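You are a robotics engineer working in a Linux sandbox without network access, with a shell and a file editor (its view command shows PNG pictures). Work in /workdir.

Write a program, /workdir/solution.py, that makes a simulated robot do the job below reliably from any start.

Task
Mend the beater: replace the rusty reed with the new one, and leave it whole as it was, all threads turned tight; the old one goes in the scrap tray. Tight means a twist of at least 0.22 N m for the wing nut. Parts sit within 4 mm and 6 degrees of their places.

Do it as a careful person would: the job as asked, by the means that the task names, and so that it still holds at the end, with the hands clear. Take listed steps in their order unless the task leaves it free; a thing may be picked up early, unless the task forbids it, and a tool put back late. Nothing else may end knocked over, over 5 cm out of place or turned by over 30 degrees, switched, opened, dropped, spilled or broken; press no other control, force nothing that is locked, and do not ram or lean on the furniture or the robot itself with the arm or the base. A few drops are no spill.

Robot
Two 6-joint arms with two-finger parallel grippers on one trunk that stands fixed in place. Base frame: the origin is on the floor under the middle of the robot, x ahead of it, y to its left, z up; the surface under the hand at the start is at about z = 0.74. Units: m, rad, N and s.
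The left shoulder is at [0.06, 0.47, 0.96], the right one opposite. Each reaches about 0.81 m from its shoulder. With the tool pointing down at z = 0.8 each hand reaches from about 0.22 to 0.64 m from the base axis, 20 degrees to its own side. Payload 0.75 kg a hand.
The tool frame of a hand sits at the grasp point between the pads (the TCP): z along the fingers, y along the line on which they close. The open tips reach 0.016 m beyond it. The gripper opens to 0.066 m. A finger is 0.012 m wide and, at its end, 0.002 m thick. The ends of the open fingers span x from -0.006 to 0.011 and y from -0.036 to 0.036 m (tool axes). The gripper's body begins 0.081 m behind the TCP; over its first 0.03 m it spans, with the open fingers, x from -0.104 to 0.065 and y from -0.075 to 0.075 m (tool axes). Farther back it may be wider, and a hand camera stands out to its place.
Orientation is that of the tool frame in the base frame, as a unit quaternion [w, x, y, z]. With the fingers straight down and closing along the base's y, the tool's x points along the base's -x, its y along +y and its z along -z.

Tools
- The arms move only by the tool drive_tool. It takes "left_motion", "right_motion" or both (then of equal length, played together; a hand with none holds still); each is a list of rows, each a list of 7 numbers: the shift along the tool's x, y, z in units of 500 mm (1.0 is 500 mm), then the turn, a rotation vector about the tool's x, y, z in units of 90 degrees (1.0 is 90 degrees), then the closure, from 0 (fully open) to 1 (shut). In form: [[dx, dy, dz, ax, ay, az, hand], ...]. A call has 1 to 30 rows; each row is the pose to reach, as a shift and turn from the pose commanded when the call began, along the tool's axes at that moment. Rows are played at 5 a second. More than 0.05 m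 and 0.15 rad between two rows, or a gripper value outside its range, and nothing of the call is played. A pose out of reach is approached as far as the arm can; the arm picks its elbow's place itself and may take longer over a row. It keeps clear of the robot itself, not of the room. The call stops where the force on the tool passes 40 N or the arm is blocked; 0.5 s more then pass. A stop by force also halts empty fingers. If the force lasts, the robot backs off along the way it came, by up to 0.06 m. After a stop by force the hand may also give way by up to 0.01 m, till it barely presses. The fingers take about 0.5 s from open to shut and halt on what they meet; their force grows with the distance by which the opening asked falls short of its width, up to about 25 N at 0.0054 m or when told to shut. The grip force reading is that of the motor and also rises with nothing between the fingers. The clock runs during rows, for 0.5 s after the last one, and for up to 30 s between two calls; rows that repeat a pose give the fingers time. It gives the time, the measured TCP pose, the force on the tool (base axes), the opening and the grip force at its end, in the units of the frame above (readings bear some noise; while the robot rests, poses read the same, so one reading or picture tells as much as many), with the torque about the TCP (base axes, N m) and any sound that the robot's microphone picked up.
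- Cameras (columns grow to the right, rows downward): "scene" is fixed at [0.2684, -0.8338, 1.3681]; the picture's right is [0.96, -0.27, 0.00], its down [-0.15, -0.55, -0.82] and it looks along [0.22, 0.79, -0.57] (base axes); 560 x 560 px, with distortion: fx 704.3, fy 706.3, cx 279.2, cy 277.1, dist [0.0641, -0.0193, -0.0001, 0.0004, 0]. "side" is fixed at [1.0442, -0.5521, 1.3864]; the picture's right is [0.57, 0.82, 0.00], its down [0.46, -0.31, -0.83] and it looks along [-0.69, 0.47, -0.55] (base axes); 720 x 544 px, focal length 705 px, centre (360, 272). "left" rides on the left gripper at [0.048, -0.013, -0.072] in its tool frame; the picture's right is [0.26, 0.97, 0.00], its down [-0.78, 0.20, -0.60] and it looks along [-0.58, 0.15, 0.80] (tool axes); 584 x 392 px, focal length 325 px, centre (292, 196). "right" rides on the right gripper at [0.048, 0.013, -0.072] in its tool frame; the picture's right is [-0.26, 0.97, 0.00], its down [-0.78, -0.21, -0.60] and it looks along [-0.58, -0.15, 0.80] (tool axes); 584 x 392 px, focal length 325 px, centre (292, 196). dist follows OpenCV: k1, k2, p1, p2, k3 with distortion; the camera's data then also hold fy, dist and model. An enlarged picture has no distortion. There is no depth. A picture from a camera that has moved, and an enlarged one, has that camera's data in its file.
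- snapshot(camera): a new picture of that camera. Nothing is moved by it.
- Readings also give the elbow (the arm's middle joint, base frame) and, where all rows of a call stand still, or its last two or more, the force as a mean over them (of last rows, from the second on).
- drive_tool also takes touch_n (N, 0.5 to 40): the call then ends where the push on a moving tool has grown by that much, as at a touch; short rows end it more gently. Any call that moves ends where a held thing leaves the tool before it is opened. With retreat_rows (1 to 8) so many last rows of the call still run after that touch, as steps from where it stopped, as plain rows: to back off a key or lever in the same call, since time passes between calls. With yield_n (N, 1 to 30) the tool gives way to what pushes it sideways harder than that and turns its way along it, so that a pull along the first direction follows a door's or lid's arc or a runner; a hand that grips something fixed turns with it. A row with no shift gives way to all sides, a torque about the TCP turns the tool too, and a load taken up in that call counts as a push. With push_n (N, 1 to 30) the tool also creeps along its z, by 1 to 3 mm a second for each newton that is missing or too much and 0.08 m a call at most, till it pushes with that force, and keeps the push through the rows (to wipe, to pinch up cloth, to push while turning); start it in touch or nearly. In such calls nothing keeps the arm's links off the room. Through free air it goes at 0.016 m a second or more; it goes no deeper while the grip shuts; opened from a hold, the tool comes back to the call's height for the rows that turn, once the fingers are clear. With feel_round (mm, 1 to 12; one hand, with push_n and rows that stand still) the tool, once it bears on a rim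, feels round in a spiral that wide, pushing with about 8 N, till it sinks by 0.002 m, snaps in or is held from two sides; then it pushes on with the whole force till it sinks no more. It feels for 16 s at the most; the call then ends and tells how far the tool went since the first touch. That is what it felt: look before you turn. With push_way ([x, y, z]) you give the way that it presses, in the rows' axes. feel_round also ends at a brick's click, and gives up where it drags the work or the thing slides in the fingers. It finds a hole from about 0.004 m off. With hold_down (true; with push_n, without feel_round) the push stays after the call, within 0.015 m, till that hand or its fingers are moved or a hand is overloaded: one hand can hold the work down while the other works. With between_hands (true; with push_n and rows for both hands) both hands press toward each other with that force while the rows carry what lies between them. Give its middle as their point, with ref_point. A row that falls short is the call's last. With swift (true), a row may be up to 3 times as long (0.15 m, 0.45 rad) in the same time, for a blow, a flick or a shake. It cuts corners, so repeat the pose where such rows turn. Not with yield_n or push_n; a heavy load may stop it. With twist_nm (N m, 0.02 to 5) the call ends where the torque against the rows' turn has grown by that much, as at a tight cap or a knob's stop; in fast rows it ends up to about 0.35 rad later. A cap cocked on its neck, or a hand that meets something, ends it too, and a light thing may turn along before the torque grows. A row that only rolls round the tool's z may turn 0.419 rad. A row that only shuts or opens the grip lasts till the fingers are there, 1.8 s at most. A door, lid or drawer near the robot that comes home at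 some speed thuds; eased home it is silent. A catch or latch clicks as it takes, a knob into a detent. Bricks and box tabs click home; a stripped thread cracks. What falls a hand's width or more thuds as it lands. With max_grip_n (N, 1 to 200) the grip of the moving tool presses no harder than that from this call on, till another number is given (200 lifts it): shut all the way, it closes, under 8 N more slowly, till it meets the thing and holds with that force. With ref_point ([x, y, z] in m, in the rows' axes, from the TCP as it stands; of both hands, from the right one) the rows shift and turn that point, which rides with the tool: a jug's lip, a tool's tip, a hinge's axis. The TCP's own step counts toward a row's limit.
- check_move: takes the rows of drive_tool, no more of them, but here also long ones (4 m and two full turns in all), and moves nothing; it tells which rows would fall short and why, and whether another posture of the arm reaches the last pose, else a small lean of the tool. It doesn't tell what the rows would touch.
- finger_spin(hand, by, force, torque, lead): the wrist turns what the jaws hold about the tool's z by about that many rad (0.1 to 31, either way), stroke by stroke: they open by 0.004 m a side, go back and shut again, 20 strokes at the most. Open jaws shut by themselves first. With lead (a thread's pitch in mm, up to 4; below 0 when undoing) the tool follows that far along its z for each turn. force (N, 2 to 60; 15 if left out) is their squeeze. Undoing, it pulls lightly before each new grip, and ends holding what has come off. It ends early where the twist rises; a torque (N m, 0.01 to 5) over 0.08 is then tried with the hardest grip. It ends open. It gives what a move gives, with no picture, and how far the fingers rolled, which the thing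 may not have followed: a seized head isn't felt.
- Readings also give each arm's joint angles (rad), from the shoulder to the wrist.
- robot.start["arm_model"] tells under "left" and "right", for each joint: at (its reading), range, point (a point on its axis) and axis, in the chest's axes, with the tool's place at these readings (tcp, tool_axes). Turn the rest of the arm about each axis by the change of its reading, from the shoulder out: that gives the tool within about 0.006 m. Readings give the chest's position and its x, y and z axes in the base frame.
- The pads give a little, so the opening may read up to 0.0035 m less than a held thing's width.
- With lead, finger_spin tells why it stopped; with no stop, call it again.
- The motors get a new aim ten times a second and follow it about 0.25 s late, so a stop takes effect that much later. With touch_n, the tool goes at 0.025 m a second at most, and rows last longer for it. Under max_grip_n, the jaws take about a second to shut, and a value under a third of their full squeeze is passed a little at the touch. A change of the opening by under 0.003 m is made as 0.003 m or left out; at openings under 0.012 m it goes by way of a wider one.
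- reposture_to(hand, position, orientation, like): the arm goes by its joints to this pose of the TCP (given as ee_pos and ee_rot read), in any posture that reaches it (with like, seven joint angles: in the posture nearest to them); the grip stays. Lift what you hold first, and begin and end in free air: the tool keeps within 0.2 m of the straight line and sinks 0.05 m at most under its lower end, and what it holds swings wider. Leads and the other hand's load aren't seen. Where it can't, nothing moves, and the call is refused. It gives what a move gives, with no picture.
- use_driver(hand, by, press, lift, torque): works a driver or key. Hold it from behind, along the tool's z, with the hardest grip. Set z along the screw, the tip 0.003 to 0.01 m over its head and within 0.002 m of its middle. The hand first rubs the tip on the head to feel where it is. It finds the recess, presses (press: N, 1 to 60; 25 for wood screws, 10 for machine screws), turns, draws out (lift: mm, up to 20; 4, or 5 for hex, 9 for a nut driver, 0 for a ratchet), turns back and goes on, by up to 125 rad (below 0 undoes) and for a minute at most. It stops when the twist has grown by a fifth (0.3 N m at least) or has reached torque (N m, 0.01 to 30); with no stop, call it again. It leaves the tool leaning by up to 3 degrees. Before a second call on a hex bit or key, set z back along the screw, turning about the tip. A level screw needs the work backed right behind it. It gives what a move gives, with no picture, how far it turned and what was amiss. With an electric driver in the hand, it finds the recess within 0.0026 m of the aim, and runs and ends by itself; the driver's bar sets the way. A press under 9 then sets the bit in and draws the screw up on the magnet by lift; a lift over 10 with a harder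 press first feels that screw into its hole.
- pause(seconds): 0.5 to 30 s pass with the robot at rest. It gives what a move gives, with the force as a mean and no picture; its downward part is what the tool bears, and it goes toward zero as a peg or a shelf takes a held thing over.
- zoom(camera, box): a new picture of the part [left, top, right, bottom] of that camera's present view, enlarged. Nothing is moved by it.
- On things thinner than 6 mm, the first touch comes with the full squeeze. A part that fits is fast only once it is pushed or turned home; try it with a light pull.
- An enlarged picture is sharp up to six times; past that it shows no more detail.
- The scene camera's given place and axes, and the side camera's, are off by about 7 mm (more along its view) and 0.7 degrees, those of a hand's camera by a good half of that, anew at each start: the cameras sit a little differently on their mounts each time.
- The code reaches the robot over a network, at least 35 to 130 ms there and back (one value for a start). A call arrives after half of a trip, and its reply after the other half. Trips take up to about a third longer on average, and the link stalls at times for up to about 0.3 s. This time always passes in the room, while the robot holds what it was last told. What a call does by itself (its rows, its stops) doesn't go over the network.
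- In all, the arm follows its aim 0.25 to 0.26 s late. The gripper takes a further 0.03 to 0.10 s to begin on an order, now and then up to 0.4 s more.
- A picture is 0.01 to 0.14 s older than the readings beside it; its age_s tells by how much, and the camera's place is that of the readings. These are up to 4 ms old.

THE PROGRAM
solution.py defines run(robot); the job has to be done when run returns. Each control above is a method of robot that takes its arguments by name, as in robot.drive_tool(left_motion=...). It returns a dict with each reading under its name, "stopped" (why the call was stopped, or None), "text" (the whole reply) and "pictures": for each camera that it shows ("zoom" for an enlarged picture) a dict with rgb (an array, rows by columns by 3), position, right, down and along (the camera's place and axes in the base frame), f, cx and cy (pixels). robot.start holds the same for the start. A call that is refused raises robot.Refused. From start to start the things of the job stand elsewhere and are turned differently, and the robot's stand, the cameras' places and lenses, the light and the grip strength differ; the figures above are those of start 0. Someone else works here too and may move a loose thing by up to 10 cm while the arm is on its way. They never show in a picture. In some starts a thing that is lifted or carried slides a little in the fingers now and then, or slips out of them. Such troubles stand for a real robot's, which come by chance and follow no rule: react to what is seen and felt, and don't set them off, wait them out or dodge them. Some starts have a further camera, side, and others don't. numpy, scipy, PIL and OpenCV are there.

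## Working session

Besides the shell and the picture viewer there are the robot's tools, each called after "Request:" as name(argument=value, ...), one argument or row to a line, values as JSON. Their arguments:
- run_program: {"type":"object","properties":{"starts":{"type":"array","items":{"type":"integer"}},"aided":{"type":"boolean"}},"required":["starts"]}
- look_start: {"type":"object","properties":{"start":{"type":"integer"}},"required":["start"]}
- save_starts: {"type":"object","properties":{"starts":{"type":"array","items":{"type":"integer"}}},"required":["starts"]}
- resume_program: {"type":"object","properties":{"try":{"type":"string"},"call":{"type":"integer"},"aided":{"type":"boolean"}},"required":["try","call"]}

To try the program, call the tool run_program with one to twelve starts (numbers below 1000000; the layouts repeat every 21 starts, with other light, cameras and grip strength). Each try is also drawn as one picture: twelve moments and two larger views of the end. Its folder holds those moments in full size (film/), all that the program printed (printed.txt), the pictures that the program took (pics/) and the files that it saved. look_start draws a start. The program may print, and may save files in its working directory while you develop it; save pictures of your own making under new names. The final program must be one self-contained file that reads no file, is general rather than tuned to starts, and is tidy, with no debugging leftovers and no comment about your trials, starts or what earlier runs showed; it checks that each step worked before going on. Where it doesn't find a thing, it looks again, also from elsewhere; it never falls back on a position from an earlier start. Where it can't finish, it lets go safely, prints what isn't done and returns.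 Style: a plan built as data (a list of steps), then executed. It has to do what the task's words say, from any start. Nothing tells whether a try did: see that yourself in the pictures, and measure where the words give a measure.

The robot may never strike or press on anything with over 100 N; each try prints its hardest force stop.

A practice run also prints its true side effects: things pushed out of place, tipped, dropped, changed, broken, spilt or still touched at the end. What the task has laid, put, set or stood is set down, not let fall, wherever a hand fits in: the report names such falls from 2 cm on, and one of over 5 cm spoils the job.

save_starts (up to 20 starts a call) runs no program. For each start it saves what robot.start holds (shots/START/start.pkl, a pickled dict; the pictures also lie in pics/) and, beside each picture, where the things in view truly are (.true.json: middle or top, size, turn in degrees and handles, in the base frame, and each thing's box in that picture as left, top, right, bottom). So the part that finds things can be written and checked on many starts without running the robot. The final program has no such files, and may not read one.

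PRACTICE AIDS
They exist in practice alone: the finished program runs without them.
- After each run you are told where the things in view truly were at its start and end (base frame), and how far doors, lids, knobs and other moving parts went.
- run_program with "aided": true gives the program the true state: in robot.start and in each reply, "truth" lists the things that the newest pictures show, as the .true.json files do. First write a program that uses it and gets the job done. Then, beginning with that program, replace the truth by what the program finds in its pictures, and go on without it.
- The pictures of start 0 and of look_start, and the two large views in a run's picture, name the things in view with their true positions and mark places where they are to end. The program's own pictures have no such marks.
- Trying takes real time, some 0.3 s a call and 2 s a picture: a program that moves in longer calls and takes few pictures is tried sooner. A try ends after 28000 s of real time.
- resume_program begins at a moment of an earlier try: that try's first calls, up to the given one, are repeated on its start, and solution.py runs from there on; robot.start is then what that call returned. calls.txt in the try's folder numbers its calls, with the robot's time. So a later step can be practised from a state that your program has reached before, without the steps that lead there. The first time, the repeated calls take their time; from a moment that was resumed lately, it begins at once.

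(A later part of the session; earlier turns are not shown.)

```bash
cd /workdir && cat src/c_belief.py src/d_vision.py
```

```text
# ---------------------------------------------------------------- what is known, and how well

class Belief:
    """One Gaussian over the errors of all poses: arms, cameras and things."""

    def __init__(self):
        self.things, self.cov = [], np.zeros((0, 0))

    def add(self, thing, doubt):
        thing.slot = slice(len(self.cov), len(self.cov) + len(doubt))
        self.cov = block_diag(self.cov, np.diag(np.square(doubt)))
        self.things.append(thing)

    def state(self):
        return [thing.value for thing in self.things], self.cov.copy()

    def restore(self, state, step=None):
        """Go back to an earlier state, and on from it by a step."""
        for thing, value in zip(self.things, state[0]):
            thing.value = value if step is None else thing.stepped(value, step[thing.slot])
        self.cov = state[1].copy()


class Thing:
    """A shape at an uncertain pose (its value) on the parent that carries it."""

    def __init__(self, belief, name, shape=(), parent=None, value=np.eye(4), doubt=np.zeros(6)):
        self.belief, self.name, self.shape, self.parent, self.value = belief, name, shape, parent, value
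        self.found = True
        belief.add(self, doubt)

    stepped = staticmethod(nudged)

    @property
    def pose(self):
        return self.parent.pose @ self.value if self.parent else self.value

    def own_rates(self):
        axes = self.parent.pose[:3, :3] if self.parent else np.eye(3)
        return np.block([[axes, np.cross(self.pose[:3, 3], axes.T).T], [0 * axes, axes]])

    def rates(self):
        """How it shifts (taken at the base's origin) and turns with each error."""
        rates = self.parent.rates() if self.parent else np.zeros((6, len(self.belief.cov)))
        rates[:, self.slot] = self.own_rates()
        return rates

    def rates_from(self, other):
        """The same as seen from another thing, with the shift taken at its own origin."""
        rates = self.rates() - other.rates()
        rates[:3] -= np.cross(self.pose[:3, 3], rates[3:].T).T
        return rates

    def spread_from(self, other):
        rates = self.rates_from(other)
        return np.sqrt(np.abs(np.diag(rates @ self.belief.cov @ rates.T)))

    def hang_on(self, parent):
        """From now on it rides with this parent."""
        rates, value = self.rates(), inv(parent.pose) @ self.pose
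        self.parent, self.value = parent, value
        change = np.eye(len(self.belief.cov))
        change[self.slot] = np.linalg.solve(self.own_rates(), rates - parent.rates())
        self.belief.cov = change @ self.belief.cov @ change.T

    def loosen(self, doubt, pivot=None):
        """It may have shifted and turned by so much, about its origin or a point of its parent."""
        root = np.diag(doubt)
        if pivot is not None:
            root[:3] += np.cross(root[3:].T, self.value[:3, 3] - pivot).T
        self.belief.cov[self.slot, self.slot] += root @ root.T

    def loosen_along_z(self, doubt):
        shift = np.r_[self.value[:3, 2] * doubt, 0, 0, 0]
        self.belief.cov[self.slot, self.slot] += np.outer(shift, shift)

    def place(self, value, doubt, parent=None):
        """Forget where it was: it is now at this pose on its parent."""
        self.parent, self.value = parent or self.parent, value
        self.belief.cov[self.slot] = self.belief.cov[:, self.slot] = 0
        self.loosen(doubt)

    def pin(self, value, doubt):
        """Take it as measured that it is at this pose on its parent; inf leaves a direction open."""
        known = np.flatnonzero(np.isfinite(doubt))
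        rows, cov = self.slot.start + known, self.belief.cov
        gain = cov[:, rows] @ np.linalg.inv(cov[np.ix_(rows, rows)] + np.diag(np.square(doubt[known]) + 1e-14))
        self.belief.restore(self.belief.state(), gain @ gap(self.value, value)[known])
        self.belief.cov = cov - gain @ cov[rows]

    def solids(self):
        return [(self.shape, self.pose)] if self.shape and self.found else []

    def rides_on(self, other):
        return self is other or bool(self.parent and self.parent.rides_on(other))


# ---------------------------------------------------------------- seeing

def likeness(colour, rgb):
    """From 0 to 1: how well pixel values go with a colour's name."""
    r, g, b = np.moveaxis(np.log(np.asarray(rgb, np.float32) + 6), -1, 0)
    green = np.minimum(g - r, g - b + 0.04)
    measure = {"wood": lambda: (r - g) / 0.12,
               "blue": lambda: (b - r - 0.2) / 0.3,
               "mat": lambda: green / 0.1,
               "metal": lambda: 1.3 - green / 0.1,
               "grey": lambda: np.minimum(1.3 - green / 0.1, 2 - np.abs(r - b) / 0.2),
               "dark": lambda: (4.5 - np.maximum(np.maximum(r, g), b)) / 0.3}[colour]()
    return np.clip(measure, 0, 1)


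def blocked(eye, points, solids, swell=0.0):
    """Which of the sight lines from the eye to the points pass through one of the solids."""
    hit = np.zeros(len(points), bool)
    for shape, where in solids:
        own_eye, ways = (eye - where[:3, 3]) @ where[:3, :3], (points - eye) @ where[:3, :3]
        for part in shape:
            start = part.planes[:, :3] @ own_eye + part.planes[:, 3] - swell
            rate = ways @ part.planes[:, :3].T
            rate[np.abs(rate) < 1e-9] = 1e-9
            share = -start / rate
            enter = np.where(rate < 0, share, 0).max(axis=1).clip(0)
            leave = np.where(rate > 0, share, 1).min(axis=1).clip(None, 1)
            hit |= enter < leave
    return hit


class View:
    """A picture, free of distortion, and the camera that took it."""

    def __init__(self, picture, camera):
        self.camera = camera
        self.focal = np.array([picture["f"], picture.get("fy", picture["f"])], float)
        self.centre = np.array([picture["cx"], picture["cy"]], float)
        rgb = np.ascontiguousarray(picture["rgb"])
        if np.any(picture.get("dist", 0)):
            lens = np.array([[self.focal[0], 0, self.centre[0]], [0, self.focal[1], self.centre[1]], [0, 0, 1]])
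            rgb = cv2.undistort(rgb, lens, np.asarray(picture["dist"], float))
        self.centre -= 0.5
        self.rgb = rgb.astype(np.float32)
        self.size = np.array(rgb.shape[1::-1])
        self.blurred = {}

    def pixels(self, points, eye=None):
        local = at(inv(self.camera.pose if eye is None else eye), points)
        return local[..., :2] / np.maximum(local[..., 2:], 1e-3) * self.focal + self.centre

    def inside(self, pixels, margin=3):
        return np.all((pixels > margin) & (pixels < self.size - 1 - margin), axis=-1)

    def read(self, pixels, image=None):
        grid = pixels.reshape(len(pixels), -1, 2).astype(np.float32)
        image = self.rgb if image is None else image
        values = cv2.remap(image, grid, None, cv2.INTER_LINEAR, borderMode=cv2.BORDER_CONSTANT)
        return values.reshape(pixels.shape[:-1] + image.shape[2:])

    def tint(self, colour, blur):
        """The blurred likeness of the picture to a colour and to the mat."""
        if (colour, blur) not in self.blurred:
            both = np.dstack([likeness(colour, self.rgb), likeness("mat", self.rgb)])
            self.blurred[colour, blur] = cv2.GaussianBlur(both, (0, 0), blur * 0.6)
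        return self.blurred[colour, blur]

    def hidden(self, points, margin=0.0):
        """Which of the points the robot or a thing hides from the camera."""
        eye = self.camera.pose[:3, 3]
        things = [thing for thing in self.camera.belief.things if thing is not self.camera.parent]
        rough = [solid for thing in things if thing.name in ROBOT_PARTS for solid in thing.solids()]
        fine = [solid for thing in things if thing.name not in ROBOT_PARTS for solid in thing.solids()]
        return blocked(eye, points, rough, margin) | blocked(eye, points, fine, -0.1 * MM)


ROBOT_PARTS = ("left", "right", "finger")


class Marks:
    """Points on those edges of a thing that a view should show."""

    def __init__(self, view, thing, spacing=5, anywhere=False):
        self.view, self.thing = view, thing
        where = thing.pose
        eye = at(inv(where), view.camera.pose[:3, 3])
        a, b, n1, n2 = np.moveaxis(np.concatenate([part.edges for part in thing.shape]), 1, 0)
        part = np.concatenate([[i] * len(p.edges) for i, p in enumerate(thing.shape)]).astype(int)
        front1, front2 = (np.sum(unit(eye - a) * n, axis=1) for n in (n1, n2))
        outline = (front1 > 0) != (front2 > 0)
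        crease = (np.minimum(front1, front2) > 0.12) & (np.sum(n1 * n2, axis=1) < 0.5)
        along, out = unit(b - a), unit(n1 + n2)
        side = unit(np.cross(along, eye - a))
        side *= np.sign(np.sum(side * out, axis=1))[:, None]
        inset = np.array([p.rounding for p in thing.shape])[part, None] * (
            np.where(outline[:, None], side, out) - n1 - n2)
        length = np.linalg.norm(unit(a - eye) - unit(b - eye), axis=1) * view.focal[0] * (outline | crease)
        counts = np.diff(np.cumsum(np.minimum(length / spacing, 100)).astype(int), prepend=0)
        edge = np.repeat(np.arange(len(a)), counts)
        share = (np.arange(len(edge)) - (np.cumsum(counts) - counts)[edge] + 0.5) / counts[edge]
        points = (a + inset)[edge] + (b - a)[edge] * share[:, None]
        probes = at(where, points + out[edge] * MM)
        if anywhere:
            keep = ~blocked(view.camera.pose[:3, 3], probes, [(thing.shape, where)], -0.1 * MM)
        else:
            keep = view.inside(view.pixels(probes), 5)
            keep[keep] = ~view.hidden(probes[keep], 0 if thing.name == "finger" else 0.7 * MM)
        self.edge, self.points, self.count = edge[keep], points[keep], int(keep.sum())
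        self.along, self.side, self.outline = along[self.edge], side[self.edge], outline[self.edge]
        self.colours = np.array([p.colour for p in thing.shape])[part[self.edge]]
        self.lengthwise = np.abs(self.along[:, 1]) > 0.9

    def lay(self):
        """Their pixels, with unit steps along the edge and outward across it."""
        steps = np.stack([0 * self.along, self.along, self.side]) * 1e-4
        here, ahead, out = self.view.pixels(at(self.thing.pose, self.points + steps))
        tangent = unit(ahead - here)
        normal = tangent[:, ::-1] * (1, -1)
        return here, tangent, normal * np.sign(np.sum(normal * (out - here), axis=1))[:, None]

    def match(self, reach):
        """Look for each point's edge in the picture, up to so many pixels across it."""
        here, tangent, self.normal = self.lay()
        steps = np.arange(-reach - 4, reach + 4.1, 0.5)
        grid = (here[:, None, None] + self.normal[:, None, None] * steps[:, None, None]
                + tangent[:, None, None] * np.array([-2, -0.7, 0.7, 2])[:, None])
        profile = self.view.read(np.clip(grid, 0, self.view.size - 1)).mean(axis=2)
        smooth = cv2.GaussianBlur(profile, (5, 1), 1.0)
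        slope = np.linalg.norm(smooth[:, 9:-7] - smooth[:, 7:-9], axis=2)
        inner, outer = profile[:, 3:-13], profile[:, 13:-3]
        strength = np.linalg.norm(np.log(inner + 12) - np.log(outer + 12), axis=2)
        worth = np.minimum(slope / 8, 1) * (0.3 + np.tanh(strength / 0.4)) * (1 + slope / 200)
        for colour in set(self.colours):
            mine = self.colours == colour
            worth[mine] *= 0.05 + 0.95 * likeness(colour, inner[mine])
            rim = mine & self.outline
            if colour in ("wood", "blue"):
                worth[rim] *= 1 - 0.5 * likeness(colour, outer[rim])
            if colour == "grey":
                worth[rim] *= 0.15 + 0.85 * likeness("mat", outer[rim])
        peak = (slope[:, 1:-1] >= slope[:, :-2]) & (slope[:, 1:-1] > slope[:, 2:])
        worth = worth[:, 1:-1] * peak
        best = np.argmax(worth * np.exp(-0.5 * (steps[9:-9] / (0.8 * reach)) ** 2), axis=1)
        row = np.arange(self.count)
        low, top, high = (slope[row, best + k] for k in range(3))
        offset = steps[9:-9][best] + 0.25 * np.clip((low - high) / np.minimum(low - 2 * top + high, -1e-6), -1, 1)
        self.target = here + self.normal * offset[:, None]
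        self.worth = np.clip(worth[row, best] - 0.1, 0, 1)

    def misfit(self):
        """Pixels by which the points miss their edges, how that changes with the thing's pose, and their weights."""
        camera, where = self.view.camera.pose, self.thing.pose
        points = at(where, self.points)
        local = at(inv(camera), points)
        miss = np.sum((self.view.pixels(points) - self.target) * self.normal, axis=1)
        across = self.normal * self.view.focal / local[:, 2:]
        rate = np.c_[across, -np.sum(across * local[:, :2], axis=1) / local[:, 2]] @ camera[:3, :3].T
        self.per_mm = self.view.focal[0] / local[:, 2] * MM
        shared = np.bincount(self.edge)[self.edge] * (0.2 ** 2 + (0.15 * self.per_mm) ** 2) / 2
        weight = self.worth * np.where(self.outline, 1, 0.5) / (0.5 ** 2 + shared)
        return miss, np.c_[rate, np.cross(points - where[:3, 3], rate)], weight

    def hits(self):
        """For each point of the outline, whether it lies on an edge of the picture."""
        miss = self.misfit()[0]
        return ((np.abs(miss) < np.maximum(1.2, 0.5 * self.per_mm)) & (self.worth > 0.15))[self.outline]


def say_of(marks):
    """Weights for the points of outlines: the few on a long thing's ends count for more than those on its sides."""
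    lengthwise = np.concatenate([m.lengthwise[m.outline] for m in marks] + [[]]) > 0
    say = np.where(lengthwise, 1, np.clip(0.7 * lengthwise.sum() / max((~lengthwise).sum(), 1), 1, 4))
    return say * len(say) / max(say.sum(), 1)


class Sighting:
    """The belief as it would be if these things show in the view near where a step of the errors takes them."""

    def __init__(self, view, things, step, reach):
        belief = view.camera.belief
        before = belief.state()
        self.marks, self.surprise, cov = [], 0.0, before[1]
        for reach in (reach, max(0.6 * reach, 3), 3, 2.5):
            belief.restore(before, step)
            self.marks = [marks for marks in (Marks(view, thing) for thing in things) if marks.count]
            for marks in self.marks:
                marks.match(reach)
            for _ in range(3 if self.marks else 0):
                info, pull = np.zeros_like(cov), np.zeros(len(cov))
                for marks in self.marks:
                    miss, rate, weight = marks.misfit()
                    weight /= (1 + (miss / (0.3 * reach)) ** 2) ** 2
                    rates = marks.thing.rates_from(view.camera)
                    info += rates.T @ (rate.T * weight @ rate) @ rates
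                    pull -= rates.T @ (rate.T @ (miss * weight))
                keep = np.linalg.inv(np.eye(len(cov)) + info @ before[1])
                force = keep @ (info @ step + pull)
                step, cov = before[1] @ force, before[1] @ keep
                self.surprise = float(step @ force)
                belief.restore(before, step)
        hits = np.concatenate([marks.hits() for marks in self.marks] + [[]])
        say = say_of(self.marks)
        self.count, self.share = len(hits), hits @ say / max(len(hits), 1)
        self.score = self.count * (1.6 * self.share - 0.6) - 0.5 * self.surprise
        self.state = belief.state()[0], (cov + cov.T) / 2
        belief.restore(before)


def guesses(view, things, keep=3):
    """Steps of the errors to begin a fit from: none, and where that is too unsure, the best by the colours."""
    cov, pivot = view.camera.belief.cov, things[0].pose[:3, 3]
    found = [(np.zeros(len(cov)), 3.0)]
    marks = [m for m in (Marks(view, thing, 4, anywhere=True) for thing in things) if m.outline.any()]
    if not marks:
        return found
    rates = things[0].rates_from(view.camera)
    spread = rates @ cov @ rates.T + 1e-12 * np.eye(6)
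    root, chance = np.linalg.cholesky(spread), np.random.default_rng(0)
    slide = unit(np.linalg.solve(root, np.r_[things[0].pose[:3, 1], 0, 0, 0]))
    points = np.concatenate([at(m.thing.pose, m.points[m.outline]) for m in marks])
    normals = np.concatenate([m.lay()[2][m.outline] for m in marks])
    colours = np.concatenate([m.colours[m.outline] for m in marks])
    odds = say_of(marks) * (0.15 + view.inside(view.pixels(points), -20))
    some = chance.choice(len(points), 100, p=odds / odds.sum())
    points, normals, colours = points[some], normals[some], colours[some]

    def pixels(draws):
        steps = draws @ root.T
        axes = Rotation.from_rotvec(steps[:, 3:]).as_matrix()
        return view.pixels((points - pivot) @ axes.transpose(0, 2, 1) + pivot + steps[:, None, :3])

    def rated(draws, blur):
        here, score = pixels(draws), -0.15 * np.sum(draws ** 2, axis=1)
        for colour in set(colours):
            mine, image = colours == colour, view.tint(colour, blur)
            inner, outer = (view.read(here[:, mine] + s * blur * normals[mine], image) for s in (-1, 1))
            score += np.sum(inner[..., 0] * (1.05 - outer[..., 0] + 0.6 * outer[..., 1]) - 0.5 * inner[..., 1], axis=1)
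        return here, score

    draws = chance.normal(size=(40, 6))
    unsure = np.median(np.linalg.norm(pixels(draws) - pixels(0 * draws[:1]), axis=2))
    found = [(np.zeros(len(cov)), float(np.clip(2.5 * unsure, 3, 8)))]
    if unsure < 2.5:
        return found
    size = np.ptp(view.pixels(points), axis=0).max()
    blur = int(np.clip(min(unsure / 3, size / 6), 2, 12))
    draws = 1.25 * chance.normal(size=(int(np.clip(150 * (unsure / blur) ** 2, 600, 6000)), 6))
    here, score = rated(draws, blur)
    for _ in range(keep):
        best = np.argmax(score)
        score[np.abs(here - here[best]).mean(axis=(1, 2)) < 1.5 * blur] = -np.inf
        draw = draws[best]
        for fine in np.maximum(blur // np.array([1, 1, 2, 2, 3, 12]), 2):
            for near in (chance.normal(size=(200, 6)) * min(1.2 * fine / unsure, 0.6), np.outer(np.linspace(-4, 4, 81), slide)):
                near = draw + np.r_[near, np.zeros((1, 6))]
                draw = near[np.argmax(rated(near, fine)[1])]
        found.append((cov @ rates.T @ np.linalg.solve(spread, root @ draw), 5.0))
    return found


def sight(view, things):
    """The best sighting of things that belong together."""
    return max((Sighting(view, things, step, reach) for step, reach in guesses(view, things)), key=lambda s: s.score)
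```

```bash
cd /workdir && cat src/e_arm.py src/f_bench.py
```

```text
# ---------------------------------------------------------------- the arms

UPPER_ARM, FOREARM, HAND_LENGTH = np.array([0.0595, 0, 0.3]), 0.3, 0.2
JOINT_AXES = np.array([Z, Y, Y, Z, Y, Z])
JOINT_RANGE = np.array([(-1.7, 1.7), (-1.2, 1.17), (0.55, 2.7), (-1.9, 1.9), (0.3, 2.12), (-2.92, 2.92)])
WEIGHTS = {1: ((0.02, 0, 0.2), 8.0), 2: ((0, 0, 0.15), 7.0), 5: ((0.01, 0, 0.09), 6.0)}    # link: where, N
DROOP = np.array([0, 20, 9, 0, 0, 0]) * 1e-3            # rad by which the joints rest beyond their aim,
DRAG = np.array([1.6, 13, 6, 2.8, 2.5, 4]) * 1e-3       # by which they trail it,
JERK = np.array([1.2, 3, 3.5, 2, 2.5, 2.5]) * 1e-3      # and by which a small step of theirs comes out amiss
SLACK = np.array([0.8, 1, 1.2, 2.5, 2, 1.5]) * 1e-3     # rad of the readings' error that change with posture
ROLL = np.eye(6)[5]
WRIST_REACH, FULL_OPENING = 0.59, 0.066
FINGER_TIP = np.array([3.6, 0, 15.4]) * MM
DOWN = turned(Y * np.pi)


def links(q):
    """The frames after each of the six joints, and the tool's, from the shoulder."""
    frames, here = [], np.eye(4)
    for angle, axis, reach in zip(q, JOINT_AXES, (0 * Z, 0 * Z, UPPER_ARM, FOREARM * Z, 0 * Z, 0 * Z)):
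        here = here @ pose(reach, turn(axis * angle))
        frames.append(here)
    return np.array(frames + [here @ pose(HAND_LENGTH * Z)])


def joint_rates(frames, point):
    """How a point of the tool shifts, and the tool turns, with each joint."""
    axes = np.einsum("jab,jb->ja", frames[:6, :3, :3], JOINT_AXES)
    return np.r_[np.cross(axes, point - frames[:6, :3, 3]).T, axes.T]


def joints_for(tool):
    """Joint angles for a tool pose seen from the shoulder, elbow up; the arm is straight where it is too far."""
    wrist = tool[:3, 3] - HAND_LENGTH * tool[:3, 2]
    out, upper = np.hypot(*wrist[:2]), norm(UPPER_ARM)
    bend = np.arccos(np.clip((wrist @ wrist - upper ** 2 - FOREARM ** 2) / (2 * upper * FOREARM), -1, 1))
    kink = np.arctan2(UPPER_ARM[0], UPPER_ARM[2])
    lean = np.arctan2(out, wrist[2]) - np.arctan2(FOREARM * np.sin(bend), upper + FOREARM * np.cos(bend))
    q = [np.arctan2(wrist[1], wrist[0]), lean - kink, bend + kink]
    rest = (turn(Z * q[0]) @ turn(Y * (q[1] + q[2]))).T @ tool[:3, :3]
    return np.r_[q, np.arctan2(rest[1, 2], rest[0, 2]), np.arccos(np.clip(rest[2, 2], -1, 1)),
                 np.arctan2(rest[2, 1], -rest[2, 0])]


def ease_of(q):
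    """How far (rad) the joints stay from their limits; below zero they are beyond them."""
    return min((q - JOINT_RANGE[:, 0]).min(), (JOINT_RANGE[:, 1] - q).min())


class Arm(Thing):
    """An arm, as the tool's true pose. Its value: the joint readings' offsets, their slack, and their sag by load."""

    def __init__(self, belief, side, link):
        self.link, self.sign = link, 1 if side == "left" else -1
        self.shoulder = np.array([0.06, 0.47 * self.sign, 0.96])
        foot = Thing(belief, "shoulder", value=pose(self.shoulder), doubt=doubts(1.2, 1.2, 0.15))
        doubt = np.r_[0.012, 0.014, 0.012, 0.025, 0.014, 0.06, SLACK, 0, 0.0012, 0.003, 0.008, 0.008, 0]
        super().__init__(belief, side, PALM, foot, np.zeros(18), doubt)
        self.fingers = [Thing(belief, "finger", finger(s), self) for s in (-1, 1)]
        s = -self.sign
        mount = np.c_[(-0.256 * s, 0.9667, 0), (-0.7757, -0.2054 * s, -0.5967), (-0.5768, -0.1527 * s, 0.8025)]
        mount = pose((0.048, 0.0129 * s, -0.0723), Rotation.from_matrix(mount).as_matrix())
        self.camera = Thing(belief, side + " camera", (), self, mount, doubts(2.4, 2.4, 0.3, 0.3))
        self.camera.loosen_along_z(4.5 * MM)
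        self.joints = self.aim = self.cached = self.load = None
        self.offset, self.way, self.opening = DROOP.copy(), np.zeros(6), FULL_OPENING

    stepped = staticmethod(np.add)

    def read(self, reply):
        """Take in the readings."""
        q = np.array(reply[self.name + "_joint angles"])[[0, 1, 3, 4, 5, 6]]
        q *= (-1, 1, 1, -1, 1, -1) if self.name == "left" else 1
        frames = links(q)
        rates = joint_rates(frames, frames[-1, :3, 3])[:3]
        miss = reply[self.name + "_ee_pos"] - self.shoulder - frames[-1, :3, 3]
        q += rates.T @ np.linalg.solve(rates @ rates.T + 0.02 * np.eye(3), miss)
        if self.joints is not None:
            kept = np.exp(-norm((q - self.joints) * (1, 1, 1, 1, 1, 0.1)) / 0.4 - 0.01)
            scale = np.ones(len(self.belief.cov))
            scale[self.slot][6:12] = kept
            self.belief.cov *= np.outer(scale, scale)
            self.value = self.value * scale[self.slot]
            self.loosen(np.r_[np.zeros(6), SLACK * np.sqrt(1 - kept ** 2), np.zeros(6)])
        self.joints, self.cached = q, None
        self.torques = sum(joint_rates(frames, at(frames[i], where))[2] * -weight * (np.arange(6) <= i)
                           for i, (where, weight) in WEIGHTS.items()) - (0, 6, 2.7, 0, 0, 0)
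        self.width = reply[self.name + "_width"]
        for s, thing in zip((-1, 1), self.fingers):
            thing.value = pose(Y * s * self.width / 2)

    @property
    def errors(self):
        return self.value[:6] + self.value[6:12] + self.value[12:] * self.torques

    @property
    def frames(self):
        if self.cached is None or self.cached[0] is not self.value:
            self.cached = self.value, links(self.joints + self.errors)
        return self.parent.pose @ self.cached[1]

    @property
    def pose(self):
        return self.frames[-1]

    def own_rates(self):
        rates = joint_rates(self.frames, np.zeros(3))
        return np.c_[rates, rates, rates * self.torques]

    def solids(self, q=None):
        frames = self.frames if q is None else self.parent.pose @ links(q + self.errors)
        return [(PALM, frames[-1])] + [(shape, frames[i]) for i, shape in LINKS.items()]

    def finger_solids(self, tool, opening):
        return [(thing.shape, tool @ pose(Y * s * opening / 2)) for s, thing in zip((-1, 1), self.fingers)]

    def body(self, q):
        """The arm with its fingers and its load, as they would be at these readings."""
        solids = self.solids(q)
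        move = solids[0][1] @ inv(self.pose)
        riders = [thing for thing in self.belief.things if thing is not self and thing.rides_on(self)]
        return solids + [(shape, move @ where) for thing in riders for shape, where in thing.solids()]

    def solve(self, target):
        """The joint readings at which the tool would truly be at this pose."""
        return joints_for(inv(self.parent.pose) @ target) - self.errors

    def ease(self, target):
        return ease_of(self.solve(target))

    def hoisted(self, target, height):
        """The pose so far above another, drawn in where the arm is too short."""
        target = raised(target, height)
        wrist = at(target, -HAND_LENGTH * Z) - self.shoulder
        excess = max(np.hypot(*wrist[:2]) - np.sqrt(max(WRIST_REACH ** 2 - wrist[2] ** 2, 0.04)), 0)
        return pose(-excess * unit(wrist * (1, 1, 0))) @ target

    def commanded(self, aim=None):
        return pose(self.shoulder) @ links(self.aim if aim is None else aim)[-1]

    def synchronise(self):
        """Make the commanded pose a known one."""
        self.aim, self.offset = self.joints - DROOP, DROOP.copy()
        x, y, z, w = Rotation.from_matrix(self.commanded()[:3, :3]).as_quat()
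        self.link.call("reposture_to", hand=self.name, position=self.commanded()[:3, 3].tolist(),
                       orientation=[float(v) for v in (w, x, y, z)])

    def drive(self, aims, openings=None, **options):
        """Play joint aims, a row each; gives why the robot stopped, if it did."""
        openings = np.broadcast_to(self.opening if openings is None else openings, len(aims))
        for first in range(0, len(aims), 30):
            start, rows, spin = inv(self.commanded()), [], np.zeros(3)
            for aim, opening in zip(aims[first:first + 30], openings[first:]):
                step = start @ self.commanded(aim)
                short = turn_of(step)
                spin = min(short, short - 2 * np.pi * unit(short), key=lambda v: norm(v - spin))
                rows.append(np.r_[step[:3, 3] / 0.5, spin / (np.pi / 2), 1 - opening / FULL_OPENING].tolist())
                last, self.opening = aim, float(opening)
            stopped = self.link.call("drive_tool", **{self.name + "_motion": rows}, **options)["stopped"]
            self.aim = self.joints - self.offset if stopped else last
            if stopped:
                return stopped
        return None

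    def follow(self, path, holds=1, free=True, **options):
        """Lead the joints through readings, aiming past each by what its friction keeps back."""
        aims, here, before = [], self.joints, self.aim
        for q in path:
            moves = np.abs(q - here) > 0.0012
            self.way, here = np.where(moves, np.sign(q - here), self.way), np.where(moves, q, here)
            aim = here - self.offset + DRAG * self.way
            step = gap(self.commanded(before), self.commanded(aim))
            count = int(max(norm(step[:3]) / 0.047, norm(step[3:]) / 0.14)) + 1
            aims += [before + (aim - before) * (i + 1) / count for i in range(count)]
            before = aim
        stopped = self.drive(aims + [before] * holds, **options)
        if free and not stopped:
            self.offset = self.joints - self.aim + DRAG * self.way
        return stopped

    def line(self, *targets, speed=0.1, **options):
        """Take the tool straight through poses (m/s)."""
        path = []
        for start, target in zip((self.pose,) + targets, targets):
            step = gap(start, target)
            count = int(max(norm(step[:3]) / speed, norm(step[3:]) / min(6 * speed, 0.55)) * 5) + 1
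            path += [self.solve(nudged(start, step * (i + 1) / count)) for i in range(count)]
        if any(np.abs(b - a).max() > 0.6 or ease_of(b) < -0.15 for a, b in zip([self.joints] + path, path)):
            raise Trouble(f"the {self.name} arm cannot go straight there")
        return self.follow(path, **options)

    def swing(self, route, speed=0.2):
        """Take the joints straight through these readings."""
        path = []
        for start, end in zip([self.joints] + route, route):
            distance = norm(links(end)[-1, :3, 3] - links(start)[-1, :3, 3])
            count = int(max(distance / speed, np.abs(end - start).max() / 0.6) * 5) + 1
            path += list(np.linspace(start, end, count + 1)[1:])
        self.offset = (self.offset + DROOP) / 2
        return self.follow(path)

    def rolled(self, angle, pace=0.4):
        """Aims that turn the tool about its own axis, by so many rad a row at most."""
        return list(np.linspace(self.aim, self.aim + ROLL * angle, int(abs(angle) / pace) + 2)[1:])

    def grip(self, opening, rows=1, **options):
        return self.drive([self.aim] * rows, opening, **options)

    def misses(self, target, points):
        """By how much points of the tool and its turn miss a pose, and how that changes with each joint."""
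        frames = self.frames
        now = at(frames[-1], points)
        rates = [joint_rates(frames, point) for point in now]
        return (np.r_[(at(target, points) - now).ravel(), gap(frames[-1], target)[3:]],
                np.concatenate([r[:3] for r in rates] + [rates[0][3:]]))

    def settle(self, target, points=((0, 0, 0),), across=0.8, up=1.5, lean=1.0, tries=8):
        """Work the tool's points to within so many mm of their places, by as few joints as will do."""
        allowed = np.r_[np.tile((across, across, up), len(points)) * MM, [lean * DEG] * 3]
        for attempt in range(tries + 1):
            miss, rates = self.misses(target, points)
            miss, rates = miss / allowed, rates / allowed[:, None]
            if attempt == tries or np.linalg.norm(miss.reshape(-1, 3), axis=1).max() < 1:
                break
            choices = []
            for used in itertools.product((0, 1), repeat=6):
                part = rates * used
                step = np.linalg.solve(part.T @ part + 100 * np.eye(6), part.T @ miss)
                jerk = JERK * np.where(np.sign(step) == self.way, 1, 1.6)
                if any(used) and np.all(np.abs(step[np.flatnonzero(used)]) > 0.0012):
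                    choices.append((norm(part @ step - miss) ** 2 + 0.5 * np.sum((part * jerk) ** 2), step))
            if not choices:
                break
            self.follow([self.joints + min(choices, key=lambda c: c[0])[1]])
        return np.linalg.norm(miss.reshape(-1, 3), axis=1).max()


class Link:
    """The robot, with both arms kept up to date from each of its replies."""

    def __init__(self, robot, belief):
        self.robot, self.reply = robot, robot.start
        self.arms = [Arm(belief, side, self) for side in ("left", "right")]
        for arm in self.arms:
            arm.read(robot.start)

    def call(self, tool, **arguments):
        reply = getattr(self.robot, tool)(**arguments)
        if "left_ee_pos" in reply:
            self.reply = reply
            for arm in self.arms:
                arm.read(reply)
        return reply


# ---------------------------------------------------------------- the bench and how it is watched

TABLE_HEIGHT = 0.74
CAP_SEAT, REED_SEAT, BLOCK_SEAT = pose(Z * 0.111), pose(Z * 0.030), pose(Z * 0.010)
STUD_SPAN, STUD_TOP, NUT_SEAT = 0.129, 0.147, 0.135
CELL, MAP_CORNER, MAP_SIZE = 0.005, np.array([0.1, -0.6]), (140, 240)


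def corners(things):
    return np.concatenate([at(thing.pose, part.corners) for thing in things for part in thing.shape])


class Mat:
    """A map of where the bare mat has been seen."""

    def __init__(self):
        self.bare = np.zeros(MAP_SIZE, np.uint8)
        self.cells = np.dstack([np.moveaxis(np.indices(MAP_SIZE), 0, 2) * CELL + MAP_CORNER,
                                np.full(MAP_SIZE, TABLE_HEIGHT)])

    def add(self, view):
        colours = view.read(view.pixels(self.cells), cv2.GaussianBlur(view.rgb, (0, 0), 1.2))
        green = (likeness("mat", colours) > 0.7) & (colours[..., 1] > 35)
        self.bare |= cv2.morphologyEx(green.astype(np.uint8), cv2.MORPH_OPEN, np.ones((3, 3)))

    def add_under(self, thing):
        own = at(inv(thing.pose), self.cells)[..., :2]
        self.bare |= np.all(np.abs(own) < thing.shape[0].corners[:, :2].max(axis=0) + 0.012, axis=2)

    def margins(self, shape, places):
        """How far inside the mat a shape stays at each of these poses."""
        bare = cv2.morphologyEx(self.bare, cv2.MORPH_CLOSE, np.ones((3, 3)))
        depth = cv2.distanceTransform(np.pad(bare, 1), cv2.DIST_L2, 5)[1:-1, 1:-1] * CELL
        dots, places = np.concatenate([part.dots for part in shape]), np.array(places)
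        points = dots @ places[:, :2, :3].transpose(0, 2, 1) + places[:, None, :2, 3]
        cells = np.clip(((points - MAP_CORNER) / CELL).round().astype(int), 0, np.array(MAP_SIZE) - 1)
        return depth[cells[..., 0], cells[..., 1]].min(axis=1)


class Bench:
    """The arms, the cameras and the things of the job."""

    def __init__(self, robot):
        self.belief = belief = Belief()
        self.link, self.mat = Link(robot, belief), Mat()
        self.arms = self.left, self.right = self.link.arms
        picture = robot.start["pictures"]["scene"]
        axes = Rotation.from_matrix(np.c_[picture["right"], picture["down"], picture["along"]]).as_matrix()
        self.scene = Thing(belief, "scene camera", value=pose(picture["position"], axes), doubt=doubts(5, 5, 0.5, 0.5))
        self.scene.loosen_along_z(9 * MM)
        self.lenses = {camera: View(robot.start["pictures"][camera.name.split()[0]], camera)
                       for camera in (self.scene, self.left.camera, self.right.camera)}
        self.table = Thing(belief, "table", value=pose(Z * TABLE_HEIGHT), doubt=doubts(up=1.5))
        self.frame = Thing(belief, "beater", FRAME, self.table)
        self.cap = Thing(belief, "cap", CAP, self.frame, CAP_SEAT, doubts(0.1))
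        self.nuts = {name: Thing(belief, name + " nut", NUT, self.frame, pose((0, s * STUD_SPAN, NUT_SEAT)), doubts(yaw=3))
                     for name, s in (("left", 1), ("right", -1))}
        self.old_reed = Thing(belief, "rusty reed", reed_shape("dark"), self.frame, REED_SEAT, doubts(0.3))
        self.block = Thing(belief, "reed block", BLOCK, self.table)
        self.new_reed = Thing(belief, "new reed", reed_shape("blue"), self.block, BLOCK_SEAT, doubts(0.7, 0.3, 0.3, 0.3))
        self.tray = Thing(belief, "scrap tray", TRAY, self.table)
        for thing in (self.frame, self.block, self.tray):
            self.mark_found(thing, False)

    def mark_found(self, thing, found):
        for other in self.belief.things:
            if other.rides_on(thing):
                other.found = found

    def base_of(self, thing):
        """What stands on the table, or is held, and bears a thing."""
        return thing if thing.parent is self.table or thing.parent in self.arms else self.base_of(thing.parent)

    def group(self, thing):
        """What is looked for to tell where a thing is."""
        if thing is self.frame:
            return [thing] + [self.cap] * (self.cap.parent is thing)
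        if thing is self.block:
            return [self.new_reed] * (self.new_reed.parent is thing) + [thing]
        return [thing]

    def view(self, camera, points=None):
        """A new picture; with points, enlarged round them as far as that shows more."""
        name, lens = camera.name.split()[0], self.lenses[camera]
        if points is not None:
            pixels = np.clip(lens.pixels(points), 0, lens.size)
            scale = lens.focal[0] / np.linalg.norm(points - camera.pose[:3, 3], axis=1).mean()
            times = min((lens.size / (np.ptp(pixels, axis=0) + 0.03 * scale)).min(), 3000 / scale, 6)
            if times > 1.25:
                half = lens.size / times / 2
                middle = np.clip((pixels.min(axis=0) + pixels.max(axis=0)) / 2, half, lens.size - half)
                window = [int(v) for v in np.r_[middle - half, middle + half].round()]
                return View(self.link.call("zoom", camera=name, box=window)["pictures"]["zoom"], camera)
        return View(self.link.call("snapshot", camera=name)["pictures"][name], camera)

    def see(self, view, things, need=0.5, least=15):
        """Take in what the view tells of things that belong together; gives whether they showed."""
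        if sum(Marks(view, thing).count for thing in things) < least:
            return False
        sighting = sight(view, things)
        good = sighting.count >= least and sighting.share >= need and sighting.surprise < 45
        if good:
            self.belief.restore(sighting.state)
        return good

    def see_again(self, view, thing, doubt, pivot=None):
        """The same for a thing that may have been moved by about so much since it was last seen."""
        before, things = self.belief.state(), self.group(thing)
        if sum(Marks(view, thing).count for thing in things) < 15:
            return False
        still = sight(view, things)
        thing.loosen(doubt, pivot)
        if sight(view, things).score < still.score + 0.08 * still.count + 3:
            self.belief.restore(before)
        if self.see(view, things):
            return True
        self.belief.restore(before)
        return False

    def look(self, camera, *things, points=None):
        """Take a picture of things, or of points on them; gives whether all of them showed."""
        view = self.view(camera, corners(things) if points is None else points)
        return all([self.see(view, self.group(thing)) for thing in things])

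    def search(self, view, thing, near, reach):
        """Look for a thing that stands on the table, outward from a pose."""
        before, was_found = self.belief.state(), thing.found
        self.mark_found(thing, True)

        def tried(place, doubt):
            self.belief.restore(before)
            thing.place(flat(*place[:2, 3], 0, yaw_of(place)), doubt, self.table)
            if not view.inside(view.pixels(thing.pose[:3, 3]), -40):
                return None
            sighting = sight(view, self.group(thing))
            self.belief.restore(sighting.state)
            sighting.place = thing.pose
            whole = view.inside(view.pixels(corners([thing]))).mean() > 0.45 and thing.pose[0, 3] > 0.2
            return sighting if whole and sighting.count > 40 and sighting.share > 0.4 else None

        step, best = 0.06 if thing.shape is NUT else 0.12, None
        places = itertools.product(np.arange(-4, 5) * step, np.arange(-4, 5) * step, np.array([0, 40, -40, 90]) * DEG)
        for x, y, yaw in sorted(places, key=lambda p: np.hypot(*p[:2]) + 0.12 * abs(p[2])):
            if np.hypot(x, y) <= reach and 0.2 < near[0, 3] + x < 0.7 and not (best and best.share > 0.8):
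                sighting = tried(pose((x, y, 0)) @ near @ turned(Z * yaw), doubts(0.37 * step / MM, yaw=14))
                again = sighting and tried(sighting.place, doubts(0.12 * step / MM, yaw=4))
                best = max(filter(None, (best, sighting, again)), key=lambda s: s.score, default=None)
        found = best is not None and best.share > 0.62
        self.belief.restore(best.state if found else before)
        self.mark_found(thing, was_found or found)
        return found
```

```bash
cd /workdir && cat src/g_moves.py src/h_plans.py
```

```text
# ---------------------------------------------------------------- getting about

HOIST, HOISTS = 0.045, sorted(itertools.product(range(6), repeat=2), key=sum)


def hand(place=(0, 0, 0), heading=0.0, lean=0.0):
    """A tool pose with the fingers down, then swung toward where the camera looks."""
    return flat(*place, heading) @ turned(-Y * lean) @ DOWN


class Mover(Bench):
    """Takes the arms about without touching anything, and finds places to look from."""

    def __init__(self, robot):
        super().__init__(robot)
        self.keep_out = [(FURNITURE, self.table.pose)]

    def other(self, arm):
        return self.right if arm is self.left else self.left

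    def surroundings(self, *skipped):
        """All solids but those of these things and of what rides on them."""
        things = [thing for thing in self.belief.things if not any(thing.rides_on(skip) for skip in skipped)]
        return [solid for thing in things for solid in thing.solids()] + self.keep_out

    def route(self, arm, target):
        """Joint readings that lead to a pose with room to spare, the lowest such way; or None."""
        around, end = Solids(self.surroundings(arm)), arm.solve(target)
        ends = [(links(q)[-1, :2, 3], Solids(arm.body(q)).room(around)) for q in (arm.joints, end)]
        if ends[1][1] < -0.002 or ease_of(end) < -0.05:
            return None

        @functools.cache
        def clear(a, b):
            count = int(max(norm(links(a)[-1, :3, 3] - links(b)[-1, :3, 3]) / 0.02, np.abs(np.subtract(b, a)).max() / 0.12))
            for q in np.linspace(a, b, count + 2)[1:]:
                need = min([0.025] + [room + 0.15 * norm(links(q)[-1, :2, 3] - place) for place, room in ends])
                if Solids(arm.body(q)).room(around) < need - 0.003:
                    return False
            return True

        for detour in ([], [self.rest_pose(arm)]):
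            for up, down in HOISTS:
                stops = ([arm.hoisted(arm.pose, HOIST * (i + 1)) for i in range(up)] + detour
                         + [arm.hoisted(target, HOIST * (down - i)) for i in range(down)])
                route = [np.clip(arm.solve(stop), *JOINT_RANGE.T) for stop in stops] + [end]
                if all(clear(tuple(a), tuple(b)) for a, b in zip([arm.joints] + route, route)):
                    return route
        return None

    def travel(self, arm, target):
        route = self.route(arm, target)
        if route is None and self.rest(self.other(arm)):
            route = self.route(arm, target)
        if route is None:
            raise Trouble(f"the {arm.name} arm finds no free way")
        self.check(arm, arm.swing(route, 0.12 if arm.load else 0.22))

    def check(self, arm, stopped):
        if stopped:
            raise Trouble(f"the {arm.name} arm was stopped: {stopped}")

    @staticmethod
    def rest_pose(arm):
        return hand((0.3, 0.38 * arm.sign, 1.1), -50 * DEG * arm.sign, 8 * DEG)

    def rest(self, arm):
        """Take an empty hand out of the way; gives whether it moved."""
        away = norm(gap(arm.pose, self.rest_pose(arm))[:3]) > 0.05 and not arm.load
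        route = away and self.route(arm, self.rest_pose(arm))
        if route:
            self.check(arm, arm.swing(route, 0.25))
        return bool(route)

    def vantage(self, arm, points, heading, slope, distance, also=()):
        """A free tool pose from which the arm's camera sees the points well.

        It looks, as nearly as may be, along that heading, by that slope off the vertical and from that far."""
        around, lens, mount = Solids(self.surroundings(arm) + list(also)), self.lenses[arm.camera], arm.camera.value
        screens, middle = self.other(arm).solids(), (points.min(axis=0) + points.max(axis=0)) / 2
        changes = itertools.product((0, 15, -15, 30, -30, 50, -50, 75, -75, 110, -110, 180), (0, -12, 12, -25, 25),
                                    (1, 1.2, 0.85, 1.45, 1.8), (0.4, 0.2, 0))
        costs = {change: abs(change[0]) / 60 + abs(change[1]) / 25 + abs(np.log(change[2])) * 2.5 for change in changes}
        best, best_cost = None, np.inf
        for (swerve, tip, scale, above), cost in sorted(costs.items(), key=lambda item: item[1]):
            if cost >= best_cost:
                break
            way = mount[:3, :3] @ unit(Z - above * Y)
            axes = hand((0, 0, 0), heading + swerve * DEG, slope + tip * DEG - np.arccos(way[2]))[:3, :3]
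            eye = middle - axes @ way * distance * scale
            tool = pose(eye - axes @ mount[:3, 3], axes)
            if arm.ease(tool) > 0.03:
                shown = lens.inside(lens.pixels(points, tool @ mount), 15)
                shown &= ~blocked(eye, points, screens + arm.finger_solids(tool, arm.width), 0.002)
                cost += 4 * (1 - shown.mean())
                if cost < best_cost and Solids(arm.body(arm.solve(tool))).room(around) > 0.025:
                    best, best_cost = tool, cost
        return best

    def go_to_look(self, arm, points, heading, slope, distance, also=()):
        """Take an arm's camera to such a place; gives whether there was one."""
        tool = self.vantage(arm, points, heading, slope, distance, also)
        route = tool is not None and self.route(arm, tool)
        if route:
            self.check(arm, arm.swing(route))
        return bool(route)

    def find(self, thing, near, reach=0.15):
        """Search for a thing round a pose: with the scene camera, then with each hand's from several sides."""
        region = near[:3, 3] + min(reach, 0.15) * np.array([X, -X, Y, -Y])
        for side in (None, 0, -70, 70):
            for arm in sorted(self.arms, key=lambda arm: norm(arm.shoulder - near[:3, 3])):
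                if side is None:
                    view = self.view(self.scene, region + Z * 0.05 if reach < 0.2 else None)
                elif not arm.load and self.go_to_look(arm, region, (side - 30 * arm.sign) * DEG, 30 * DEG, 0.36):
                    view = self.view(arm.camera)
                else:
                    continue
                if self.search(view, thing, near, reach):
                    return
                if side is None and not self.rest(arm) and not self.rest(self.other(arm)):
                    break
        raise Trouble(f"the {thing.name} is not to be found")


# ---------------------------------------------------------------- choosing grasps and places

def pinches(height, offsets=(0,)):
    """Ways to hold a long thing across its thickness: the tool's pose on it, and what speaks against that."""
    return [(hand((0, offset * MM, height * MM), heading * DEG, lean * DEG) @ pose(-FINGER_TIP),
             0.3 * (lean / 45) ** 2 + 0.3 * (offset / 60) ** 2 + 0.1 * (lean < 0))
            for offset in offsets for lean in range(-24, 49, 6) for heading in (90, -90)]


class Handling:
    """How a kind of thing is held, how far it is lifted out of its seat and how much room it takes on the mat."""

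    def __init__(self, grasps, width, spare, lift, space=()):
        self.grasps, self.width, self.opening, self.lift, self.space = grasps, width, width + spare, lift, space


FOR_FRAME = Handling(pinches(114), 0.034, 0.024, 0.012)
FOR_CAP = Handling(pinches(9), 0.034, 0.022, 0.05, [box(25, 154, (3, 60)), box(52, 30, (3, 80)), box(78, 30, (80, 200))])
FOR_REED = Handling(pinches(76, (0, -20, 20, -40, 40, -60, 60)), 0.012, 0.028, 0.04)
FOR_NUT = Handling([(hand(Z * 0.0225, heading), 0) for heading in (0, np.pi)], 0.04, 0.013, 0.03, [box(14, 26, (3, 25))])
TRAY_FLOOR, TRAY_SIDE, REED_HEIGHT, LAST_LEAN = 0.004, 0.0595, 0.09, 76 * DEG


class Planner(Mover):
    """Works out which arm holds what, how, and where things are put."""

    def handling(self, thing):
        return (FOR_FRAME if thing is self.frame else FOR_CAP if thing is self.cap
                else FOR_NUT if thing.shape is NUT else FOR_REED)

    def seat(self, thing):
        """A part's place on the frame."""
        if thing.shape is NUT:
            return pose((0, STUD_SPAN if thing is self.nuts["left"] else -STUD_SPAN, NUT_SEAT))
        return CAP_SEAT if thing is self.cap else REED_SEAT

    def choose(self, thing, stations, gone=(), near=()):
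        """The cost, arm and grasp that best serve to hold a thing at all these poses; None if there is none.

        What is gone will be out of the way by then; the fingers may come close to what is near."""
        handling, options = self.handling(thing), []
        held = thing.parent in self.arms
        for arm in [thing.parent] if held else self.arms:
            for grasp, cost in [(inv(thing.value), 0)] if held else handling.grasps:
                eases = itertools.takewhile(lambda ease: ease > 0.04, (arm.ease(place @ grasp) for place in stations))
                eases = list(eases)
                if len(eases) == len(stations):
                    options.append((cost + max(0.35 - min(eases), 0), arm, grasp))
        if not options:
            return None
        wide, close = (Solids(self.surroundings(*self.arms, thing, *gone, *more)) for more in ((), near))
        riders = [rider for rider in self.belief.things if rider.rides_on(thing) and rider not in gone]
        own = Solids([(rider.shape, inv(thing.pose) @ rider.pose) for rider in riders])
        for cost, arm, grasp in sorted(options, key=lambda option: option[0])[:30]:
            if Solids([(PALM, grasp)]).room(own) > 0.004 and all(
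                    Solids(arm.solids(arm.solve(place @ grasp))).room(wide) > 0.006
                    and Solids(arm.finger_solids(place @ grasp, handling.opening)).room(close) > 0.002
                    for place in stations):
                return cost, arm, grasp
        return None

    def ways_out(self, thing, place):
        """A thing's poses from its place out into the free; a reed leaves the frame over the posts, to the front."""
        if self.handling(thing) is FOR_REED and norm(gap(self.frame.pose @ REED_SEAT, place)[:3]) < 0.02:
            return [place, raised(place, 0.091), pose(-0.045 * self.frame.pose[:3, 0]) @ raised(place, 0.105)]
        return [place, raised(place, self.handling(thing).lift)]

    def spot(self, thing, gone=(), reserved=()):
        """The cost, arm and grasp for laying a thing aside, and the free place on the mat for it; or None."""
        here, space = thing.pose, self.handling(thing).space
        yaws = np.arange(0, 360, 45) * DEG if thing.shape is NUT else yaw_of(here) + np.arange(-60, 61, 15) * DEG
        places = [flat(x, here[1, 3] + y, self.table.pose[2, 3], yaw) for x in np.arange(0.2, 0.62, 0.015)
                  for y in np.arange(-0.3, 0.31, 0.02) for yaw in yaws]
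        margins = self.mat.margins(thing.shape, places)
        around = Solids(self.surroundings(*self.arms, thing, *gone) + list(reserved))
        ranked = sorted((norm(gap(here, place) * (1, 1, 0, 0, 0, 0.1 * (thing is self.cap))) + 4 * max(0.035 - margin, 0), i)
                        for i, (place, margin) in enumerate(zip(places, margins)) if margin > 0.012)
        free = (places[i] for _, i in ranked if Solids([(space, places[i])]).room(around) > 0.002)
        start = [] if thing.parent in self.arms else self.ways_out(thing, here)
        found = []
        for place in itertools.islice(free, 60 if start else 2000):
            choice = self.choose(thing, start + [place, raised(place, 0.03)], gone)
            found += [choice + (place,)] if choice else []
            if len(found) >= (8 if start else 40) or (choice and choice[0] < 0.1):
                break
        return min(found, key=lambda option: option[0], default=None)

    def tipping(self, place, side, lean):
        """The shifts of the open hand by which a reed that leans in the tray is let down on the lower finger."""
        def edge(angle):
            return REED_HEIGHT * (side * np.sin(angle) * self.tray.pose[:3, 0] + np.cos(angle) * Z)
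        first = lean + np.arcsin((FULL_OPENING - FOR_REED.width) / 2 / REED_HEIGHT)
        return [pose(edge(angle) - edge(first)) @ place for angle in np.linspace(first, LAST_LEAN, 4)[1:]]

    def scrap_place(self, gone=()):
        """The cost, arm and grasp for the rusty reed, where it is leant in the tray and how it is let down; or None."""
        reed, found = self.old_reed, []
        start = [] if reed.parent in self.arms else self.ways_out(reed, reed.pose)
        for side, lean, flip in itertools.product((1, -1), np.array((20, 8)) * DEG, (0, np.pi)):
            foot = (-side * (TRAY_SIDE - 0.012), 0, TRAY_FLOOR + 0.004 * np.sin(lean))
            place = self.tray.pose @ pose(foot, turn(Y * side * lean) @ turn(Z * flip))
            path = self.tipping(place, side, lean)
            choice = self.choose(reed, start + [raised(place, 0.04), place, path[-1]], gone, [self.tray])
            found += [(choice[0] + 0.1 * (lean < 0.2),) + choice[1:] + (place, path)] if choice else []
        return min(found, key=lambda option: option[0], default=None)

    def reed_place(self, gone=()):
        """The cost, arm and grasp for the new reed, and its seat, either way round; or None."""
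        reed = self.new_reed
        start = [] if reed.parent in self.arms else self.ways_out(reed, reed.pose)
        seats = [REED_SEAT @ turned(Z * flip) for flip in (0, np.pi)]
        choices = [(self.choose(reed, start + self.ways_out(reed, self.frame.pose @ seat), gone), seat) for seat in seats]
        return min((choice + (seat,) for choice, seat in choices if choice), key=lambda option: option[0], default=None)

    def neighbours(self):
        """What stands round the beater."""
        return Solids([solid for solid in self.surroundings(*self.arms, self.frame) if solid[0] is not FURNITURE])

    def carry_choice(self, place):
        """The cost, arm and grasp for carrying the beater to a place, and a pose to pass on the way; or None."""
        here, around = self.frame.pose, self.neighbours()

        def room(a, b):
            return min(Solids([(FRAME, nudged(a, gap(a, b) * share))]).room(around) for share in (0.25, 0.5, 0.75, 1))

        passes = [pose(Y * aside) @ nudged(here, gap(here, place) * share)
                  for aside in (0, 0.01, -0.01, 0.022, -0.022, 0.035, -0.035) for share in (0.5, 0.25, 0.75)]
        rooms = [min(room(here, via), room(place, via), 0.02) for via in passes]
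        choice = max(rooms) > min(0.008, 0.7 * room(here, here), 0.7 * room(place, place)) and self.choose(
            self.frame, [here, raised(here, 0.03), raised(place, 0.03), place])
        return choice + (passes[np.argmax(rooms)],) if choice else None

    def effort(self):
        """What speaks against doing the job with the beater where it is."""
        nuts, total = list(self.nuts.values()), 0.0
        for plan in ([lambda nut=nut: self.choose(nut, self.ways_out(nut, nut.pose)) for nut in nuts]
                     + [lambda: self.reed_place(nuts + [self.cap, self.old_reed]),
                        lambda: self.scrap_place(nuts + [self.cap]), lambda: self.spot(self.cap, nuts)]):
            choice = plan()
            if choice is None:
                return np.inf
            total += choice[0]
        return total

    def work_place(self):
        """Where on the mat the arms can best work on the beater; None if that is where it stands."""
        here, kept = self.frame.pose, self.frame.value
        places = [flat(x, here[1, 3] + y, here[2, 3], yaw * DEG) for x in np.arange(0.35, 0.5, 0.01)
                  for y in np.arange(-0.12, 0.121, 0.015) for yaw in (0, 10, -10, 20, -20)]

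        def drawback(place):
            points = at(place, (STUD_SPAN * Y, -STUD_SPAN * Y, 0 * Y))[:, :2]
            far = np.array([np.linalg.norm(points - arm.shoulder[:2], axis=1) for arm in self.arms])
            return (5 * np.maximum(far[:, :2].min(axis=0) - 0.53, 0).sum() + 3 * np.maximum(far[:, 2] - 0.58, 0).sum()
                    + norm(gap(here, place) * (0.5, 0.5, 0, 0, 0, 0.3)))

        around = self.neighbours()
        places = [place for place, margin in zip(places, self.mat.margins(FRAME[:1], places)) if margin > 0]
        free = (place for place in sorted(places, key=drawback) if Solids([(FRAME, place)]).room(around) > 0.015)
        found = [(self.effort(), None)]
        for place in itertools.islice(free, 40):
            if len(found) > 4 or found[0][0] < 0.3:
                break
            choice = self.carry_choice(place)
            self.frame.value = inv(self.table.pose) @ place
            effort = self.effort() + choice[0] + 0.2 if choice else np.inf
            self.frame.value = kept
            found += [(effort, place)] * bool(effort < np.inf)
        effort, place = min(found, key=lambda option: option[0])
        if effort == np.inf:
            raise Trouble("there is no place where the arms reach all parts of the beater")
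        return place
```

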